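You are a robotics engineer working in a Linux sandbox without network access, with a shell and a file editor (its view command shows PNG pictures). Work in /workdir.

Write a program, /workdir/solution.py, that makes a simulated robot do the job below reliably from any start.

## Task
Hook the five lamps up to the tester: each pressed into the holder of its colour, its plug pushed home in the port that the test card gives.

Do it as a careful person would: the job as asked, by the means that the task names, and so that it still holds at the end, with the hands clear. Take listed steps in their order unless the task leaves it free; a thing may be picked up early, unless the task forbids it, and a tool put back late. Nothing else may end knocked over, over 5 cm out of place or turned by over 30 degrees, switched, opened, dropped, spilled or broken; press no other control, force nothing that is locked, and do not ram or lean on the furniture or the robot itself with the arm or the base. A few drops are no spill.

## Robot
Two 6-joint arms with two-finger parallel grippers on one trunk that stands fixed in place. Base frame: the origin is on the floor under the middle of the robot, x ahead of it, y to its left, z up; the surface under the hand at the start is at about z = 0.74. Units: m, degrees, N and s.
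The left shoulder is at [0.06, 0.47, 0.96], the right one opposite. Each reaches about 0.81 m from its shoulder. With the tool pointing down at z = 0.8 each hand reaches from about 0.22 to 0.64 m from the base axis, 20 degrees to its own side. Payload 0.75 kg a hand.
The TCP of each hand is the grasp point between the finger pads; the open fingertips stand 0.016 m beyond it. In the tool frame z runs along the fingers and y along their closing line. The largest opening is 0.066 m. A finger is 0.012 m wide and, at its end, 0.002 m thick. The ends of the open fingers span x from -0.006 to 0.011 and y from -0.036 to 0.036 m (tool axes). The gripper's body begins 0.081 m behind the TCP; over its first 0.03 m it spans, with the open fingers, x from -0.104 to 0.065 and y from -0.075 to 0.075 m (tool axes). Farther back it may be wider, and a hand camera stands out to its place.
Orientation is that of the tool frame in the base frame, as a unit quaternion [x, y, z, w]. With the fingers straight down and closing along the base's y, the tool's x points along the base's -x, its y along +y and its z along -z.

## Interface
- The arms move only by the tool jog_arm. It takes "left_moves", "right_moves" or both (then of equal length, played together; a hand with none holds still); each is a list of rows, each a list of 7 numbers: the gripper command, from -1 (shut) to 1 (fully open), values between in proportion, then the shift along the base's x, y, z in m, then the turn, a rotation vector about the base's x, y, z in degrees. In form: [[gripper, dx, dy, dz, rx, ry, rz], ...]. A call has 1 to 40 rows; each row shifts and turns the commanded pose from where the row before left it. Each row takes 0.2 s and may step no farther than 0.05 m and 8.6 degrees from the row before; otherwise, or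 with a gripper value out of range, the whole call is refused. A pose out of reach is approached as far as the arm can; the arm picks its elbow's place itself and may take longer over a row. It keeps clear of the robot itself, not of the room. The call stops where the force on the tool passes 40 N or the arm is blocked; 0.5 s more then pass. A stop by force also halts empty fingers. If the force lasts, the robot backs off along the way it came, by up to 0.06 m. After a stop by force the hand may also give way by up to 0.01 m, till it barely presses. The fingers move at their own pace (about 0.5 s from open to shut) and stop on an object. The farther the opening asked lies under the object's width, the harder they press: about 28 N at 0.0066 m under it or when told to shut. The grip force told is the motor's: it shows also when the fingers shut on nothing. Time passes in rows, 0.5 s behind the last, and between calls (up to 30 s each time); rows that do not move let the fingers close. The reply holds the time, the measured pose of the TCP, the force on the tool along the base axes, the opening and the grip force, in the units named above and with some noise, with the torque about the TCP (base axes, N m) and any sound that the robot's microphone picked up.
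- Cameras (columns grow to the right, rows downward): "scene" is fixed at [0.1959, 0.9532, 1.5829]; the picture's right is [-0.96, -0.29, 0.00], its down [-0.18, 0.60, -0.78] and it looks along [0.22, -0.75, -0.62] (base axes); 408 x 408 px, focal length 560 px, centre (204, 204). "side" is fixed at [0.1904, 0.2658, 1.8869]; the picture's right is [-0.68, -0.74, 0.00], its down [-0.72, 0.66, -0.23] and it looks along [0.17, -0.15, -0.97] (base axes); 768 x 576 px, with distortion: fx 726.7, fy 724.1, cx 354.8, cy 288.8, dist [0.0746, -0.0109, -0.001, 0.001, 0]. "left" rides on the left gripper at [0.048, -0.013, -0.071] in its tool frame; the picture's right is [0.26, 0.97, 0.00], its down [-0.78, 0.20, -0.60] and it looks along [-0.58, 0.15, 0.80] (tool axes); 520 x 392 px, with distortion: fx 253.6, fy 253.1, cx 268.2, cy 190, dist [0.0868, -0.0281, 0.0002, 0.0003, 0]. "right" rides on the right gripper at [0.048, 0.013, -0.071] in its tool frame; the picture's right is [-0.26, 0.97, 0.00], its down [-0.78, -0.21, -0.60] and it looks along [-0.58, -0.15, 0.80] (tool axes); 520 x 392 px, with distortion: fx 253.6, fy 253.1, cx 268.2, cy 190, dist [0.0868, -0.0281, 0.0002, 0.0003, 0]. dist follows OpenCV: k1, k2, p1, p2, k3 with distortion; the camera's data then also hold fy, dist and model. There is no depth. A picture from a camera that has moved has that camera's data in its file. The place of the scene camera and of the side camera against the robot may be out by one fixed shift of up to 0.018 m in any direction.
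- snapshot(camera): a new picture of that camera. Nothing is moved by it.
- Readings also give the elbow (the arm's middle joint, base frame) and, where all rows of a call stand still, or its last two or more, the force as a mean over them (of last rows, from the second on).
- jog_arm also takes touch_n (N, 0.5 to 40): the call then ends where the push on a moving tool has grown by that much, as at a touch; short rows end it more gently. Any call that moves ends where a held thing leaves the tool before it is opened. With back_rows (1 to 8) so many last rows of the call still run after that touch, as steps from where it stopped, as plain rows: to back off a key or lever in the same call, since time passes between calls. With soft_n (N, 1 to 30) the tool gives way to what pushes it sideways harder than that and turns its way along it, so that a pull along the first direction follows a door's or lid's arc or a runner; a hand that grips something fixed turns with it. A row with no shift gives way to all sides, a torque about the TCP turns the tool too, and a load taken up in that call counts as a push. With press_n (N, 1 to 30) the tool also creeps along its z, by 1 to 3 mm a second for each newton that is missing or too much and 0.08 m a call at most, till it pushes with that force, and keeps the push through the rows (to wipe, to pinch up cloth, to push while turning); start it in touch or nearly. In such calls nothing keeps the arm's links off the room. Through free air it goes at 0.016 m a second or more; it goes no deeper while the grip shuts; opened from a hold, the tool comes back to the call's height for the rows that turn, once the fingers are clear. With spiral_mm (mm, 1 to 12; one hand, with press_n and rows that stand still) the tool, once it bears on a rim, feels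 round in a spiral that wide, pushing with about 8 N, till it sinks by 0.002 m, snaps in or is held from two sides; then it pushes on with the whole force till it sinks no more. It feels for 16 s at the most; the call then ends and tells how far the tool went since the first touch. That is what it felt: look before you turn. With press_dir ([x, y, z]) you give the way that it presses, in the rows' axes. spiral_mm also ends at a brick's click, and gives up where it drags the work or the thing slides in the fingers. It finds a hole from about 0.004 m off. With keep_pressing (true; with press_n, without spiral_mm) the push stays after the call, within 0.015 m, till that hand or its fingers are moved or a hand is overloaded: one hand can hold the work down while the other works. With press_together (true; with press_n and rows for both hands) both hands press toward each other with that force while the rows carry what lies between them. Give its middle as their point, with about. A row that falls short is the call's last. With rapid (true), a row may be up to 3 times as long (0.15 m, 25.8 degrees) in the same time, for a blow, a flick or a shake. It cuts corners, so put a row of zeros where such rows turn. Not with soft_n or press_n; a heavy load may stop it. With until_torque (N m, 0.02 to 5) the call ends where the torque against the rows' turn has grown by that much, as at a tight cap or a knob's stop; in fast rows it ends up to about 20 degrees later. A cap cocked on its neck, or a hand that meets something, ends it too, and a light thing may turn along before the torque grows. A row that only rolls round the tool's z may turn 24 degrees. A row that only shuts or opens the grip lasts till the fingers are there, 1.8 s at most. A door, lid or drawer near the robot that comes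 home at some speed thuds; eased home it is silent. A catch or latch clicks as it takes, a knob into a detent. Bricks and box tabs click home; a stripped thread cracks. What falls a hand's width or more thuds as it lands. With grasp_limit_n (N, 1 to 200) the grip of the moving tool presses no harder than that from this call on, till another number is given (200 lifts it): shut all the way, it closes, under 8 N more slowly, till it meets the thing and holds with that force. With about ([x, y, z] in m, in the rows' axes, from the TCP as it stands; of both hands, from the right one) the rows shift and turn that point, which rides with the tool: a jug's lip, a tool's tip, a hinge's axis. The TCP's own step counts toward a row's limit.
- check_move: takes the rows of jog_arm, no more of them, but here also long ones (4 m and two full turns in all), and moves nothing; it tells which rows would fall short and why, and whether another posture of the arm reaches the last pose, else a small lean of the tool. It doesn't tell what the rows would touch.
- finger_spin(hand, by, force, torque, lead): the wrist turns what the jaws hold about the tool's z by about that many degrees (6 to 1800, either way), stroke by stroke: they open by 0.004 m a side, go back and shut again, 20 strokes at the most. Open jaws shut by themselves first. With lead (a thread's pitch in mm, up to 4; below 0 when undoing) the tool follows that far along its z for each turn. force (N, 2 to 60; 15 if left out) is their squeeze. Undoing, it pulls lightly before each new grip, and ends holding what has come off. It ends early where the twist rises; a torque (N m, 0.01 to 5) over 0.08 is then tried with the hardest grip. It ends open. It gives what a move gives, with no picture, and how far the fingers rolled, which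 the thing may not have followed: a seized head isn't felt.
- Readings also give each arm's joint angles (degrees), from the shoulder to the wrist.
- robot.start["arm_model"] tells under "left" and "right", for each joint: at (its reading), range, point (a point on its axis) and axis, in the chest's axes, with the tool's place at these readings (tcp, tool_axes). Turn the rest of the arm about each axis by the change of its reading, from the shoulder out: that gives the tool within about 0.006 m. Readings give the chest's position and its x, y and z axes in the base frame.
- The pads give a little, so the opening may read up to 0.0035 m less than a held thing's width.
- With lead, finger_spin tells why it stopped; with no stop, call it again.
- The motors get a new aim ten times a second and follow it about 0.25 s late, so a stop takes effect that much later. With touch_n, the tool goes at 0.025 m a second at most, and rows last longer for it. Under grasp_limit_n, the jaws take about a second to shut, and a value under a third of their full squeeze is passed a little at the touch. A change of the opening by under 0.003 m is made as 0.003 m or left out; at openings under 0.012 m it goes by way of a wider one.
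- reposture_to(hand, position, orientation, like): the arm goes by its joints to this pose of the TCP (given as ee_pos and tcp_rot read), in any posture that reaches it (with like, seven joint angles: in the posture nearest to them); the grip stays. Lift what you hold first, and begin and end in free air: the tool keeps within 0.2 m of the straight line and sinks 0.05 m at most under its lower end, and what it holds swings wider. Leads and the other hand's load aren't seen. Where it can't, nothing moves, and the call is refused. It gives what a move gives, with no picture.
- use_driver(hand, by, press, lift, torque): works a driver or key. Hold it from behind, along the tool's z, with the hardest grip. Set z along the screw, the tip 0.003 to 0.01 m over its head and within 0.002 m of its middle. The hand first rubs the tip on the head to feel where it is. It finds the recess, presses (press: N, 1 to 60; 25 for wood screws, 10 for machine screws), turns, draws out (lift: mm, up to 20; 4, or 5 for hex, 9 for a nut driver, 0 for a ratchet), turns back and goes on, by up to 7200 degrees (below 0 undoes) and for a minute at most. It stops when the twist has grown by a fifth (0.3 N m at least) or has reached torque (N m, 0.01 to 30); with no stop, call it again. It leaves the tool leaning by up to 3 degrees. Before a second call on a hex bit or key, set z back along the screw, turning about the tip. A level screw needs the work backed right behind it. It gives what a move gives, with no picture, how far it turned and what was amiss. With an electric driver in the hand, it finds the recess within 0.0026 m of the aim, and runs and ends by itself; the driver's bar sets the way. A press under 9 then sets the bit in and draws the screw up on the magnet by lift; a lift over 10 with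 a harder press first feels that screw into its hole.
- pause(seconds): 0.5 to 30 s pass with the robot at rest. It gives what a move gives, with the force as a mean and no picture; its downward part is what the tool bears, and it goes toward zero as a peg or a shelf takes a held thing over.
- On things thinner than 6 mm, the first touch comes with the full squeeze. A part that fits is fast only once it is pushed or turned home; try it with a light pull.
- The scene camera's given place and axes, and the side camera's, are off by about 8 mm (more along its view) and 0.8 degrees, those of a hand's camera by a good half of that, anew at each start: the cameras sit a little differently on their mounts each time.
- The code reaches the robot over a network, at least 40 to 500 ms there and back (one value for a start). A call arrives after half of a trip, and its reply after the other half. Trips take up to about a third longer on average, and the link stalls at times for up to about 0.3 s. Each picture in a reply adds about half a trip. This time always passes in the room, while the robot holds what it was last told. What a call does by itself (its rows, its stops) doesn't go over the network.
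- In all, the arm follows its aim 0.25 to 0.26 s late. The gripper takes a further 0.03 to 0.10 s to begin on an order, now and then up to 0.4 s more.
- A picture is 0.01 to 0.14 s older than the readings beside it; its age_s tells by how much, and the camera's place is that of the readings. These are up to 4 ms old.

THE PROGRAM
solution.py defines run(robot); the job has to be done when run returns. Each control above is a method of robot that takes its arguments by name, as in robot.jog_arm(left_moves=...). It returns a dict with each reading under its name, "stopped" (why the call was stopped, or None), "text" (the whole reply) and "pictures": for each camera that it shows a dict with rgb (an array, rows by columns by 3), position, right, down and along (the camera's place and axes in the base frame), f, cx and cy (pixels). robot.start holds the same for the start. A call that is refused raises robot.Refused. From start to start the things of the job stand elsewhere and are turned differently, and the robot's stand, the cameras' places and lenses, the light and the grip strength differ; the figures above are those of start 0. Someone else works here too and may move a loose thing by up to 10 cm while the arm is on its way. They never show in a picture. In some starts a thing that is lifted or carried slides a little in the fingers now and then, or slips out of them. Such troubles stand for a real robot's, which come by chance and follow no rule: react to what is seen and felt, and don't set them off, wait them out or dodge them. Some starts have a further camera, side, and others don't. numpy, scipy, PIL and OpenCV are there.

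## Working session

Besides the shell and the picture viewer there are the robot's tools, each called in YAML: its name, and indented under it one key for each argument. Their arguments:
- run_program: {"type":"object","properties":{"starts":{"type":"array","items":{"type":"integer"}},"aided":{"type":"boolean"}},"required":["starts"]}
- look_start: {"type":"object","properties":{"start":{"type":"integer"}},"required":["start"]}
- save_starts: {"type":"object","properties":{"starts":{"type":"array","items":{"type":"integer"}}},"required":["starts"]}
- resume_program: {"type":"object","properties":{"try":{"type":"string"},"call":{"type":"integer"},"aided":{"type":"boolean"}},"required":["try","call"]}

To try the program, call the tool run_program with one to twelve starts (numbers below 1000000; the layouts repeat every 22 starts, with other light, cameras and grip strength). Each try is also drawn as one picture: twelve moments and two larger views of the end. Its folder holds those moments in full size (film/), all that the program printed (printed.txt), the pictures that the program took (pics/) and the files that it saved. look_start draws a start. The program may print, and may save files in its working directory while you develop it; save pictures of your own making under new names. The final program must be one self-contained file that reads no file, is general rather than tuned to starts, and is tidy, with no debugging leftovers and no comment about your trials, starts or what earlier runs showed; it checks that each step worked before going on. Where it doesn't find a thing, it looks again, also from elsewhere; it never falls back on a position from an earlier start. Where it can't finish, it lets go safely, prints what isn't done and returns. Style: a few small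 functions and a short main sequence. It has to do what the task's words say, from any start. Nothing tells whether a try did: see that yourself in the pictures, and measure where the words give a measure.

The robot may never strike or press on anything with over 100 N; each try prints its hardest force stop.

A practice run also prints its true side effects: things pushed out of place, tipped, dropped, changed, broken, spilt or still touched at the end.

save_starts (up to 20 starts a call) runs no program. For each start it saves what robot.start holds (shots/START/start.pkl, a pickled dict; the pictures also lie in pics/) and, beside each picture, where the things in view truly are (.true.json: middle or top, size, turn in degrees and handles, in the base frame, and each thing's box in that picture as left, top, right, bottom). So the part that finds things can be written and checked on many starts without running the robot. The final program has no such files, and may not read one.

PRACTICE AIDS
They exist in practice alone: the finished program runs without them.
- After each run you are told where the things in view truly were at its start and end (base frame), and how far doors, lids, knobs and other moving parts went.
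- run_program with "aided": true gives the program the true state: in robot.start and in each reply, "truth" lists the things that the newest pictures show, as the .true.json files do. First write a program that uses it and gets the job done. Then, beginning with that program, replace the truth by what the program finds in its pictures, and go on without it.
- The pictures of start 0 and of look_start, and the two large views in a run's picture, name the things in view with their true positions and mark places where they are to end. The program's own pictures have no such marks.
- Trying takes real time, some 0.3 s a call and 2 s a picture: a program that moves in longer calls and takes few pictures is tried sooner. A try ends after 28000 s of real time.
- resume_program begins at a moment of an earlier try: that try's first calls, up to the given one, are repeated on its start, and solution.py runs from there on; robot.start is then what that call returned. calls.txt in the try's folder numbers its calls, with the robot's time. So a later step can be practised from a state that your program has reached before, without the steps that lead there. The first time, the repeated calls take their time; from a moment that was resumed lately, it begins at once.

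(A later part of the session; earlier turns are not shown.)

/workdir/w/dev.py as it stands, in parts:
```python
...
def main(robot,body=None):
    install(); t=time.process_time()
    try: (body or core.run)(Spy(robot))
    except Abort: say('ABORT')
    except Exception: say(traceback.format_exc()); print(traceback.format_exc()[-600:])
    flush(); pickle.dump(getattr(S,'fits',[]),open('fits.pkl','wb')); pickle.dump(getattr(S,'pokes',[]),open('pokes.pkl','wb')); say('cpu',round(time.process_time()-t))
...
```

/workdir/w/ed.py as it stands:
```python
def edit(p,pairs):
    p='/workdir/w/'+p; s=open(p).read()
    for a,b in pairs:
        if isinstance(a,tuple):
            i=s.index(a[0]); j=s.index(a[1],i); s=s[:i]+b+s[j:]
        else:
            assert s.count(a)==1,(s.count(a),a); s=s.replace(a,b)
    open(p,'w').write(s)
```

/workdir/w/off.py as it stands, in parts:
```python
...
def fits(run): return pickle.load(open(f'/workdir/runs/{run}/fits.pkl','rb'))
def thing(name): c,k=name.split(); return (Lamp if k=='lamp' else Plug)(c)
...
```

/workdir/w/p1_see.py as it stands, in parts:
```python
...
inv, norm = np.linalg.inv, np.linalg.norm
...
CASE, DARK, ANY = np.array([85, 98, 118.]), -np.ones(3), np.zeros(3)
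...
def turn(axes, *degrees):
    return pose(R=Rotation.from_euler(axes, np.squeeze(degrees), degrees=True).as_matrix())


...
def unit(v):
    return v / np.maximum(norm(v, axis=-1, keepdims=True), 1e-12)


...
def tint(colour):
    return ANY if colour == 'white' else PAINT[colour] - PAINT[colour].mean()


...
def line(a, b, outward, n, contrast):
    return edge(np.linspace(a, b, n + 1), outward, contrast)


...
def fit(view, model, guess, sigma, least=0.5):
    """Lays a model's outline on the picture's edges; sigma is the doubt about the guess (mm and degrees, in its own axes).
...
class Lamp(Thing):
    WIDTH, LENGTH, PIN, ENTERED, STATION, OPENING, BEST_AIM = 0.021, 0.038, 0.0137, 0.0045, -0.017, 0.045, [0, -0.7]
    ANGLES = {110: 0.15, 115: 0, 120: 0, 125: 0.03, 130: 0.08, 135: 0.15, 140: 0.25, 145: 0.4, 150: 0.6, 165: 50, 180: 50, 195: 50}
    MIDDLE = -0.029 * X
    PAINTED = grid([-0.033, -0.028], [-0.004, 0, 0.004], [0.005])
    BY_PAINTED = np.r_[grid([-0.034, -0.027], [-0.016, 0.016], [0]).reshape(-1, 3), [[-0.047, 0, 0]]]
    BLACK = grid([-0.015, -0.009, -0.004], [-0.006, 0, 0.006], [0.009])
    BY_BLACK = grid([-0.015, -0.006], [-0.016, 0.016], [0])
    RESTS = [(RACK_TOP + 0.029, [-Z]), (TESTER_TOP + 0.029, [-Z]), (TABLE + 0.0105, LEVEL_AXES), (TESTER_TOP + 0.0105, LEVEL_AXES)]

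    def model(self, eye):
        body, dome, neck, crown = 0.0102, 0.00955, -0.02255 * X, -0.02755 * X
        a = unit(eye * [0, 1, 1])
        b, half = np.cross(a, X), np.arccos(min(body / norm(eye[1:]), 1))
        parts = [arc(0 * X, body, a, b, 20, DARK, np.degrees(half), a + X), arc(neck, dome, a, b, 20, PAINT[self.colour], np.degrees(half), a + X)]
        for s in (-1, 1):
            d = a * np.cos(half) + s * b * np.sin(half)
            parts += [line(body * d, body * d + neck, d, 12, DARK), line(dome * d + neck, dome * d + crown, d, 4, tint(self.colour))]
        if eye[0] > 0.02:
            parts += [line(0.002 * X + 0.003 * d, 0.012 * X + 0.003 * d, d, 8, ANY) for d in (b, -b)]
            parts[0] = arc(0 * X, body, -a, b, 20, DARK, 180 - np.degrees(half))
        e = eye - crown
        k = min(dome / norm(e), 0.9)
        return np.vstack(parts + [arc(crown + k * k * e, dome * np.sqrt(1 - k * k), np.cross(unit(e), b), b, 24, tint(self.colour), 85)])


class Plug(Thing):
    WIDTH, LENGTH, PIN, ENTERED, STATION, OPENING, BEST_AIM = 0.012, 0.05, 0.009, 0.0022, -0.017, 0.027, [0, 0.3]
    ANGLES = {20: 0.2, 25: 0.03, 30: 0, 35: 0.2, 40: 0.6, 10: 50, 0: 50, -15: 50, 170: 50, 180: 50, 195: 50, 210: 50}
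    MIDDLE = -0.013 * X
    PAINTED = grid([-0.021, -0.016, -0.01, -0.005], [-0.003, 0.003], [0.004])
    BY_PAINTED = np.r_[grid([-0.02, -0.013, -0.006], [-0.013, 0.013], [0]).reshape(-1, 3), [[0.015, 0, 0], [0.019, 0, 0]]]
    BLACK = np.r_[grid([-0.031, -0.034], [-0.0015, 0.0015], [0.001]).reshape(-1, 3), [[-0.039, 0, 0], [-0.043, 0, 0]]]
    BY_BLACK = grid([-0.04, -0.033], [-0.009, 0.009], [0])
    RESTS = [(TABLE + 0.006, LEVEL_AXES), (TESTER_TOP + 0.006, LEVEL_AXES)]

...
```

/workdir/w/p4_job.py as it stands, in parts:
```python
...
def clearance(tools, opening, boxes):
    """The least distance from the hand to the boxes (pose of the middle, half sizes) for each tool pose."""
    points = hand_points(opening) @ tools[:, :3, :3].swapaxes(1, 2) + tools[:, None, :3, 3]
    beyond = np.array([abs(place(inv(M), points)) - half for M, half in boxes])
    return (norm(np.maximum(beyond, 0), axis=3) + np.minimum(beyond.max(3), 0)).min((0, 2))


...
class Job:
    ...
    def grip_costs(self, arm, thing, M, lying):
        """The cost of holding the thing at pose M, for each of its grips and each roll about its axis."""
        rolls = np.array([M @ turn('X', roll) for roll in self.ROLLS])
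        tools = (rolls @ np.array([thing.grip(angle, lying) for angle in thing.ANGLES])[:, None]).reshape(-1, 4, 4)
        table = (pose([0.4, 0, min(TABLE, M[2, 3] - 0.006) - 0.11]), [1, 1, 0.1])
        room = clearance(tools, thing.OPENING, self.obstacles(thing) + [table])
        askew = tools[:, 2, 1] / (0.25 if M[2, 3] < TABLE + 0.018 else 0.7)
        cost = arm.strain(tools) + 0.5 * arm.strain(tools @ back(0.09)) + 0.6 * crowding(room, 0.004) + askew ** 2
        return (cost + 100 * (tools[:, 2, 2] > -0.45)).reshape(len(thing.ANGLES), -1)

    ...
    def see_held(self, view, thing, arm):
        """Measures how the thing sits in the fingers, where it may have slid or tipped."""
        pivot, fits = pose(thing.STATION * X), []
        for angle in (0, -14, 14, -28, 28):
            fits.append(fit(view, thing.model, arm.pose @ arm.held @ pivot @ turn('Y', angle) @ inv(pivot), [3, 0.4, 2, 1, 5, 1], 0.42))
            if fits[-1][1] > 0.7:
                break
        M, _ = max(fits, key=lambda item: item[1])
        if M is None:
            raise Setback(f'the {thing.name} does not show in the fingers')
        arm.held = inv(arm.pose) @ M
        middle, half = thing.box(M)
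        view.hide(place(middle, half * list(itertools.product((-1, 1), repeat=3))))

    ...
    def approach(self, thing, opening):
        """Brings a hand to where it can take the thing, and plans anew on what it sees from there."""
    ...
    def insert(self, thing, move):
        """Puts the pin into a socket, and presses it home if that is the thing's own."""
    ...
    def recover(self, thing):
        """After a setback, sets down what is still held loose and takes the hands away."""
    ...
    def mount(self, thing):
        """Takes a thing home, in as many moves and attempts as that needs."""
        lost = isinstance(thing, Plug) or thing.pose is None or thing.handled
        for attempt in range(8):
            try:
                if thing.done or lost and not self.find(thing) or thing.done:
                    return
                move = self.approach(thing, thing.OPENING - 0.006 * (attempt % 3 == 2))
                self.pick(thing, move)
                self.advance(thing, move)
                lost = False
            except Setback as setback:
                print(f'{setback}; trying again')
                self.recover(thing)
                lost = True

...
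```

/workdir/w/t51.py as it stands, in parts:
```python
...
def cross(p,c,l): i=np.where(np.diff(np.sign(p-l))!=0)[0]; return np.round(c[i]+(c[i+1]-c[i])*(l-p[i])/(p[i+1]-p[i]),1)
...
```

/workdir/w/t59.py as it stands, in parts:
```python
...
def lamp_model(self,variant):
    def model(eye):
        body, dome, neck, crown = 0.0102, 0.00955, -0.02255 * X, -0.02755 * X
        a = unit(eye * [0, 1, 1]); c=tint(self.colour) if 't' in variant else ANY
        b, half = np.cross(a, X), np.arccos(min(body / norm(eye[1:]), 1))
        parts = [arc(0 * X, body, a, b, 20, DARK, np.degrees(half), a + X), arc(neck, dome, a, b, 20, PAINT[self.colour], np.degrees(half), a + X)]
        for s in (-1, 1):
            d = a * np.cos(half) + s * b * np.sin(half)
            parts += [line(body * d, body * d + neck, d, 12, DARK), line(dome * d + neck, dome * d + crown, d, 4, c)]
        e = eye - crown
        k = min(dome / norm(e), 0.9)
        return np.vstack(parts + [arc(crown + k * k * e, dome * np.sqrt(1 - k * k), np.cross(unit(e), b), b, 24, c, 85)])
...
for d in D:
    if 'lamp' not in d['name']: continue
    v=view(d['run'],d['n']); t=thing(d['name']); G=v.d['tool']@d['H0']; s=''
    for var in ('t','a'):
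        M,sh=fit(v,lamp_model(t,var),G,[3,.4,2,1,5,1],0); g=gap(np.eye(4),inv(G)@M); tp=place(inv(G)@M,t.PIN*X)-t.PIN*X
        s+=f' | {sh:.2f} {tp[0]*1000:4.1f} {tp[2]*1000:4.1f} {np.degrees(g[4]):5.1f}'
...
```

View /workdir/w/m2.png

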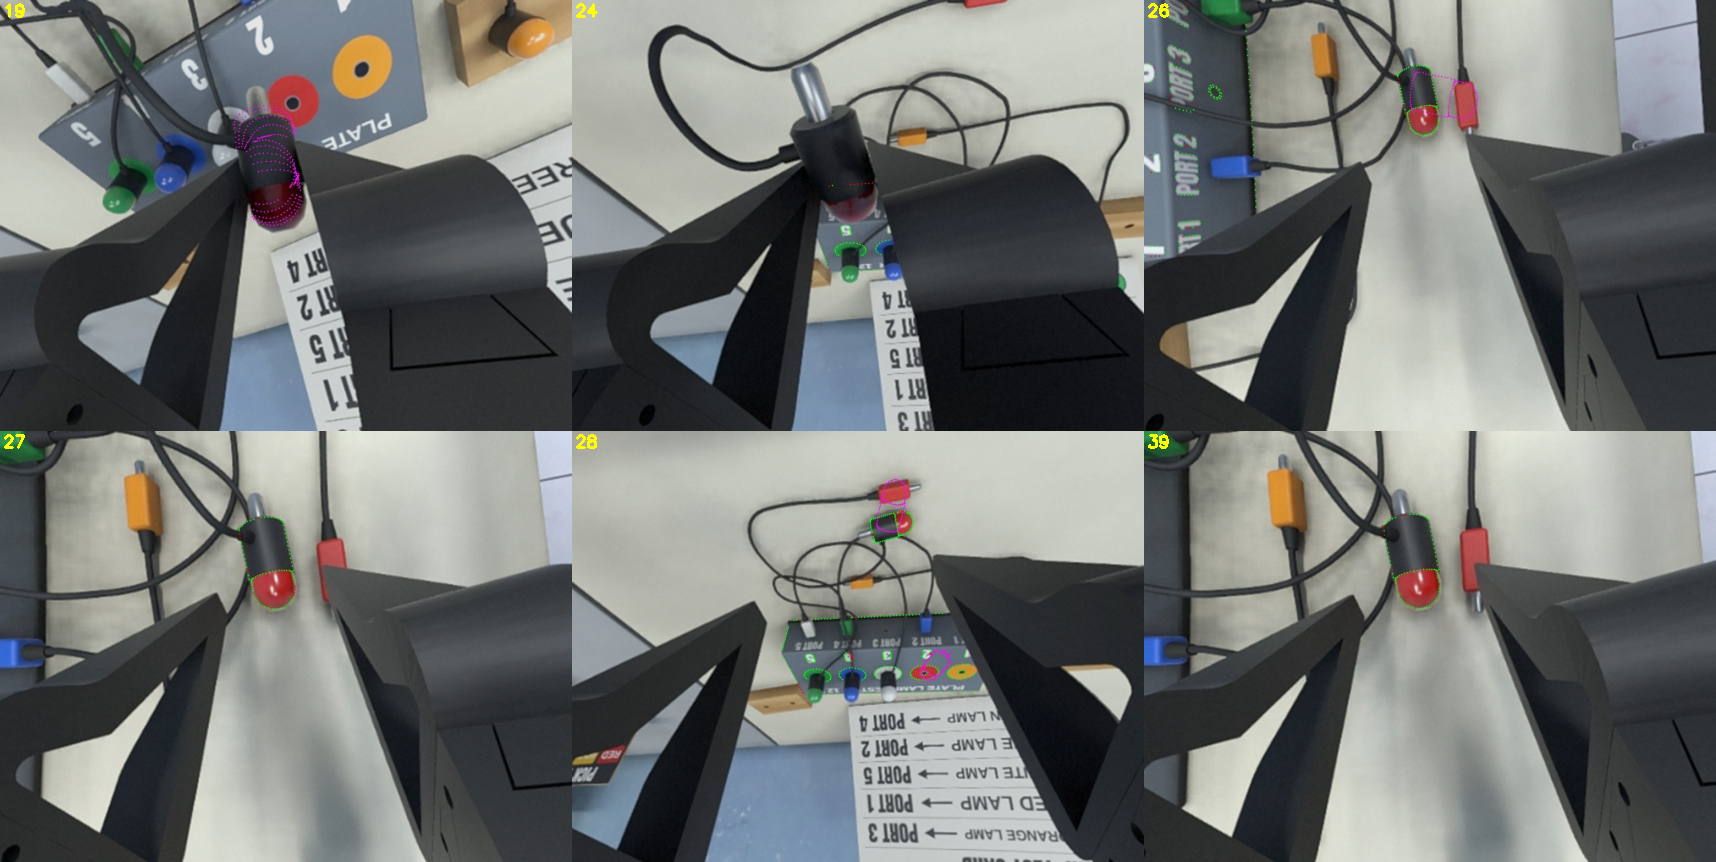

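```bash
cd /workdir/w; cat > e1.py <<'E'
from ed import edit
edit('p1_see.py',[
("""        a = unit(eye * [0, 1, 1])
        b, half = np.cross(a, X), np.arccos(min(body / norm(eye[1:]), 1))""",
"""        a, glass = unit(eye * [0, 1, 1]), tint(self.colour) if norm(eye) > 0.15 else ANY    # from near by, the dome mirrors the gripper
        b, half = np.cross(a, X), np.arccos(min(body / norm(eye[1:]), 1))"""),
("line(dome * d + neck, dome * d + crown, d, 4, tint(self.colour))","line(dome * d + neck, dome * d + crown, d, 4, glass)"),
("b, 24, tint(self.colour), 85)","b, 24, glass, 85)"),
("WIDTH, LENGTH, PIN, ENTERED, STATION, OPENING, BEST_AIM = 0.021, 0.038, 0.0137, 0.0045, -0.017, 0.045, [0, -0.7]","WIDTH, LENGTH, PIN, ENTERED, STATION, BEST_AIM = 0.021, 0.038, 0.0137, 0.0045, -0.017, [0, -0.7]"),
("WIDTH, LENGTH, PIN, ENTERED, STATION, OPENING, BEST_AIM = 0.012, 0.05, 0.009, 0.0022, -0.017, 0.027, [0, 0.3]","WIDTH, LENGTH, PIN, ENTERED, STATION, BEST_AIM = 0.012, 0.05, 0.009, 0.0022, -0.017, [0, 0.3]"),
])
edit('p4_job.py',[
("room = clearance(tools, thing.OPENING, self","room = clearance(tools, thing.WIDTH + 0.018, self"),
("move = self.approach(thing, thing.OPENING - 0.006 * (attempt % 3 == 2))","move = self.approach(thing, thing.WIDTH + (0.016, 0.01, 0.022)[setbacks % 3])"),
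("""        lost = isinstance(thing, Plug) or thing.pose is None or thing.handled
        for attempt in range(8):""","""        lost, setbacks = isinstance(thing, Plug) or thing.pose is None or thing.handled, 0
        for _ in range(8):"""),
("""                self.recover(thing)
                lost = True""","""                self.recover(thing)
                lost, setbacks = True, setbacks + 1"""),
("""            fits.append(fit(view, thing.model, arm.pose @ arm.held @ pivot @ turn('Y', angle) @ inv(pivot), [3, 0.4, 2, 1, 5, 1], 0.42))
            if fits[-1][1] > 0.7:
                break""","""            M, share = fit(view, thing.model, arm.pose @ arm.held @ pivot @ turn('Y', angle) @ inv(pivot), [3, 0.4, 2, 1, 5, 1], 0.42)
            fits.append((M, 0 if M is None else share - abs(angle) / 400))
            if share > 0.7:
                break"""),
])
E
python3 e1.py; python3 build.py; python3 lint.py; cat > ../solution.py <<'E'
import sys; sys.path.insert(0,'/workdir/w')
import dev
def run(robot): dev.main(robot)
E
sed -i "s/if 'lamp' not in d\['name'\]: continue/if 'plug' not in d['name']: continue/; s/for var in ('t','a'):/for var in 't':/; s/lamp_model(t,var),G/t.model,G/" t59.py; python3 t59.py | awk '/plug/{printf "\n%s %s: ",$1,$2; next}{printf "%s/%s:%s(%s %s %s) ",$1,$2,$4,$5,$6,$7}' | cut -c1-330 | head -50
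```

```text
finger_model unused {'eye'}
read_digits unused {'middle'}
unknown attrs set()
never used set()
1241 lines, longest 180

start10 white: 26/0:0.87(-0.9 3.2 -0.2) 27/0:0.81(-0.7 3.3 -0.5) 28/0:0.85(-0.6 3.3 -0.6) 30/1:0.80(-1.0 2.7 1.2) 31/1:0.80(-0.9 2.6 1.2) 32/1:0.78(-1.0 2.6 1.3) 33/2:0.80(-1.0 2.7 1.1) 34/2:0.81(-0.9 2.7 1.1) 35/3:0.83(-1.0 2.8 1.0) 36/3:0.78(-0.9 2.7 1.0) 37/3:0.81(-1.1 2.8 1.0) 39/4:0.83(-1.2 1.7 2.8) 40/4:0.78(-1.2 1.7 2.9) 
start10 white: 46/0:0.83(-0.1 0.2 1.8) 
_start1 white: 33/0:0.83(-0.8 3.2 -0.6) 34/0:0.75(-1.2 3.1 0.1) 35/0:0.82(-1.3 3.1 0.2) 37/1:0.85(-2.4 0.7 5.7) 38/1:0.81(-1.7 0.5 5.3) 39/1:0.86(-2.1 0.7 5.6) 40/2:0.86(-2.0 0.8 5.3) 41/2:0.84(-1.2 0.1 5.6) 42/2:0.81(-0.7 -0.2 5.5) 
_start1 green: 60/0:0.81(-6.9 7.1 -5.3) 61/0:0.81(-8.3 7.4 -4.1) 62/0:0.84(-8.1 7.5 -4.5) 
_start1 blue: 72/0:0.84(-2.7 0.9 0.4) 73/0:0.76(-2.9 1.1 0.5) 74/0:0.81(-3.5 1.3 1.0) 
_start1 red: 85/0:0.76(-2.8 0.7 0.6) 86/0:0.76(-3.1 0.8 0.7) 87/0:0.77(-3.1 0.7 1.0) 88/0:0.77(-2.8 0.5 1.0) 89/1:0.80(-2.8 0.5 1.1) 90/1:0.71(-2.7 0.4 1.1) 91/1:0.81(-3.0 0.4 1.3) 
_start1 orange: 105/0:0.79(-0.2 1.9 0.1) 106/0:0.77(-0.2 2.0 0.0) 107/0:0.74(-0.2 2.1 -0.0) 109/1:0.80(-1.4 -0.9 5.5) 110/1:0.78(-1.7 -0.5 5.3) 111/1:0.77(-1.7 -0.6 5.4) 112/1:0.75(-1.8 -0.5 5.4) 114/2:0.78(-2.5 -3.0 9.7) 115/2:0.84(-2.6 -2.7 9.5) 116/2:0.82(-2.3 -3.0 9.5) 
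start10 white: 27/0:0.87(3.4 1.2 -1.7) 28/0:0.83(2.9 1.5 -1.5) 29/0:0.85(3.1 1.3 -1.4) 
start10 green: 45/0:0.79(-4.7 3.3 -2.9) 46/0:0.80(-4.5 3.2 -3.2) 47/0:0.82(-4.3 3.2 -3.7) 
start10 blue: 57/0:0.80(-2.9 0.6 -0.8) 58/0:0.83(-2.9 0.6 -0.8) 59/0:0.84(-3.2 0.8 -0.8) 
start15 red: 25/0:0.76(2.5 1.1 0.1) 26/0:0.78(2.4 1.3 0.1) 27/0:0.81(2.4 1.1 0.4) 
start15 orange: 37/0:0.81(1.1 2.1 -0.8) 38/0:0.78(0.5 2.3 -0.1) 39/0:0.84(0.6 2.3 -0.4) 
start15 white: 53/0:0.87(-4.8 1.1 0.7) 
start15 white: 59/0:0.79(-4.4 2.8 -2.5) 60/0:0.85(-4.1 0.7 0.6) 61/0:0.82(-4.0 -4.6 8.0) 63/1:0.76(-6.5 7.0 -11.0) 64/1:0.78(-6.9 7.2 -10.6) 65/1:0.74(-6.9 7.4 -11.1) 66/1:0.74(-6.8 7.3 -11.1) 67/2:0.64(-6.2 2.1 -3.3) 68/2:0.77(-7.0 7.3 -10.6) 69/2:0.76(-6.9 7.2 -10.6) 70/3:0.77(-7.1 7.7 -13.4) 71/3:0.76(-7.1 7.7 -13.3) 72/3:0.6
start15 white: 80/0:0.77(-4.3 1.1 -0.3) 81/0:0.85(-4.3 0.8 0.1) 82/0:0.82(-4.3 0.8 0.1) 83/1:0.82(-4.8 -3.0 6.3) 84/1:0.78(-4.3 0.8 0.1) 85/1:0.83(-4.4 0.9 0.2) 86/2:0.76(-4.7 -3.0 4.5) 87/2:0.83(-4.4 1.2 -2.2) 88/2:0.83(-4.3 1.2 -2.4) 89/3:0.80(-4.5 0.9 -1.1) 90/3:0.81(-4.5 0.7 -0.9) 91/3:0.85(-4.7 0.8 -0.7) 92/4:0.79(-4.9 -2.7
start15 white: 100/0:0.83(-3.3 -0.0 1.1) 101/0:0.76(-3.3 -0.0 1.0) 102/0:0.79(-3.3 -0.1 1.3) 103/1:0.82(-3.9 3.3 -3.2) 104/1:0.81(-3.3 0.1 1.0) 105/1:0.77(-3.4 0.0 1.2) 
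start15 green: 115/0:0.82(-0.4 1.9 -3.2) 116/0:0.86(-0.3 1.5 -2.8) 117/0:0.80(-0.4 1.6 -2.7) 119/1:0.84(-1.0 -1.3 3.6) 120/1:0.80(-0.7 -1.3 3.2) 121/1:0.83(-1.1 -1.3 3.6) 
start15 blue: 131/0:0.76(2.8 2.4 -0.6) 132/0:0.77(3.2 2.6 -1.1) 133/0:0.80(2.8 2.7 -1.0) 135/1:0.81(-3.0 -5.2 15.5) 136/1:0.79(-2.7 -5.6 14.6) 137/1:0.75(-2.2 -5.9 14.7) 
start19 orange: 19/0:0.76(-1.2 0.5 0.1) 20/0:0.81(-1.1 0.6 -0.2) 21/0:0.78(-1.4 0.6 0.2) 
start19 white: 34/0:0.84(-1.9 1.5 0.2) 35/0:0.87(-1.6 1.3 -0.0) 36/0:0.87(-2.3 1.7 0.4) 37/1:0.82(-2.0 1.5 0.3) 38/1:0.87(-1.7 1.4 -0.1) 39/1:0.85(-2.3 1.6 0.5) 40/2:0.85(-1.8 1.4 0.1) 41/2:0.87(-1.7 1.5 -0.2) 42/2:0.88(-2.2 1.8 0.2) 43/3:0.84(-1.9 1.5 0.2) 44/3:0.85(-1.7 1.5 -0.2) 45/3:0.87(-2.4 1.8 0.4) 46/4:0.84(-2.0 1.5 0.4)
start19 white: 53/0:0.82(-1.4 0.1 -0.3) 54/0:0.84(-2.0 0.4 0.0) 55/0:0.85(-2.4 0.4 0.4) 56/1:0.82(-1.6 0.4 -0.7) 57/1:0.82(-1.7 0.5 -0.5) 58/1:0.84(-1.7 0.5 -0.5) 59/2:0.82(-1.6 0.5 -0.7) 60/2:0.87(-1.4 0.5 -0.9) 61/2:0.82(-2.3 0.6 -0.2) 62/3:0.79(-1.5 0.4 -0.8) 63/3:0.84(-1.5 0.5 -0.9) 64/3:0.82(-2.0 0.6 -0.3) 65/4:0.81(-1.3 0.
start19 white: 72/0:0.84(-1.2 0.4 -0.2) 73/0:0.83(-1.7 0.6 0.3) 74/0:0.86(-1.9 0.5 0.7) 75/1:0.73(-1.7 0.6 0.2) 76/1:0.84(-2.2 0.8 0.5) 77/1:0.84(-2.1 0.6 0.6) 78/2:0.79(-1.0 1.0 -1.6) 79/2:0.86(-1.6 1.2 -1.3) 80/2:0.86(-2.0 1.3 -0.9) 81/3:0.84(-1.4 1.1 -1.3) 82/3:0.87(-1.8 1.2 -1.0) 83/3:0.89(-1.6 1.1 -0.9) 84/4:0.80(-0.8 0.8 -
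start19 white: 91/0:0.83(-1.4 1.8 -0.4) 92/0:0.86(-2.1 1.9 0.4) 93/0:0.86(-2.5 2.0 0.5) 94/1:0.84(-1.5 2.0 -0.7) 95/1:0.80(-1.8 2.1 -0.5) 96/1:0.84(-2.1 2.2 -0.4) 97/2:0.80(-1.9 2.1 -0.4) 98/2:0.86(-2.2 2.3 -0.4) 99/2:0.84(-1.9 2.2 -0.4) 100/3:0.81(-1.4 2.0 -0.9) 101/3:0.81(-2.0 2.3 -0.6) 102/3:0.80(-2.4 2.3 -0.1) 103/4:0.83(-1.
start19 white: 110/0:0.87(-1.2 1.5 0.1) 111/0:0.83(-1.9 1.5 0.9) 112/0:0.84(-2.0 1.5 0.9) 113/1:0.81(-1.0 1.2 0.1) 114/1:0.86(-2.1 1.7 0.8) 115/1:0.83(-1.9 1.5 0.8) 116/2:0.83(-1.9 0.8 2.2) 117/2:0.86(-1.9 1.1 1.8) 118/2:0.77(-2.2 1.1 2.1) 119/3:0.83(-2.0 1.1 1.8) 120/3:0.84(-2.1 1.2 1.8) 121/3:0.83(-2.1 1.1 1.9) 122/4:0.87(-1.3
start19 white: 129/0:0.86(0.0 -0.2 -0.9) 130/0:0.86(-0.5 -0.0 -0.6) 131/0:0.85(-1.0 0.0 -0.0) 132/1:0.86(-0.1 0.1 -1.2) 133/1:0.84(-0.1 0.3 -1.3) 134/1:0.84(-1.0 0.3 -0.6) 135/2:0.87(-0.2 0.5 -1.6) 136/2:0.87(-0.1 0.5 -1.7) 137/2:0.86(-0.8 0.7 -1.3) 138/3:0.86(-0.2 0.7 -1.9) 139/3:0.89(-0.1 0.7 -2.0) 140/3:0.84(-0.6 0.8 -1.6) 14
start19 white: 148/0:0.85(-1.4 2.8 -1.0) 149/0:0.87(-2.9 3.4 -0.2) 150/0:0.82(-3.0 3.3 0.1) 
_start3 blue: 16/0:0.82(-0.1 0.2 0.2) 17/0:0.82(0.3 0.2 -0.5) 18/0:0.81(0.5 0.2 -0.5) 
_start5 orange: 38/0:0.81(1.0 1.3 -2.5) 39/0:0.76(1.0 1.7 -3.3) 40/0:0.79(0.6 1.8 -2.9) 
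_start5 white: 53/0:0.78(-0.5 1.0 -0.7) 54/0:0.87(-0.3 0.9 -0.8) 55/0:0.86(-0.6 1.0 -0.6) 
_start5 green: 65/0:0.63(3.9 0.4 -3.2) 66/0:0.76(4.4 0.9 -4.6) 67/0:0.79(4.8 1.0 -5.3) 68/1:0.72(4.7 0.3 -4.2) 69/1:0.76(3.9 0.6 -3.7) 70/1:0.76(4.0 0.5 -3.6) Traceback (most recent call last):
  File "/workdir/w/t59.py", line 21, in <module>
    M,sh=fit(v,t.model,G,[3,.4,2,1,5,1],0); g=gap(np.eye(4),inv(G)@M); tp=place(inv(G)@M,t.PIN*X)-t.PIN*X
                                                            ~~~~~~^~
ValueError: matmul: Input operand 1 does not have enough dimensions (has 0, gufunc core with signature (n?,k),(k,m?)->(n?,m?) requires 1)
```

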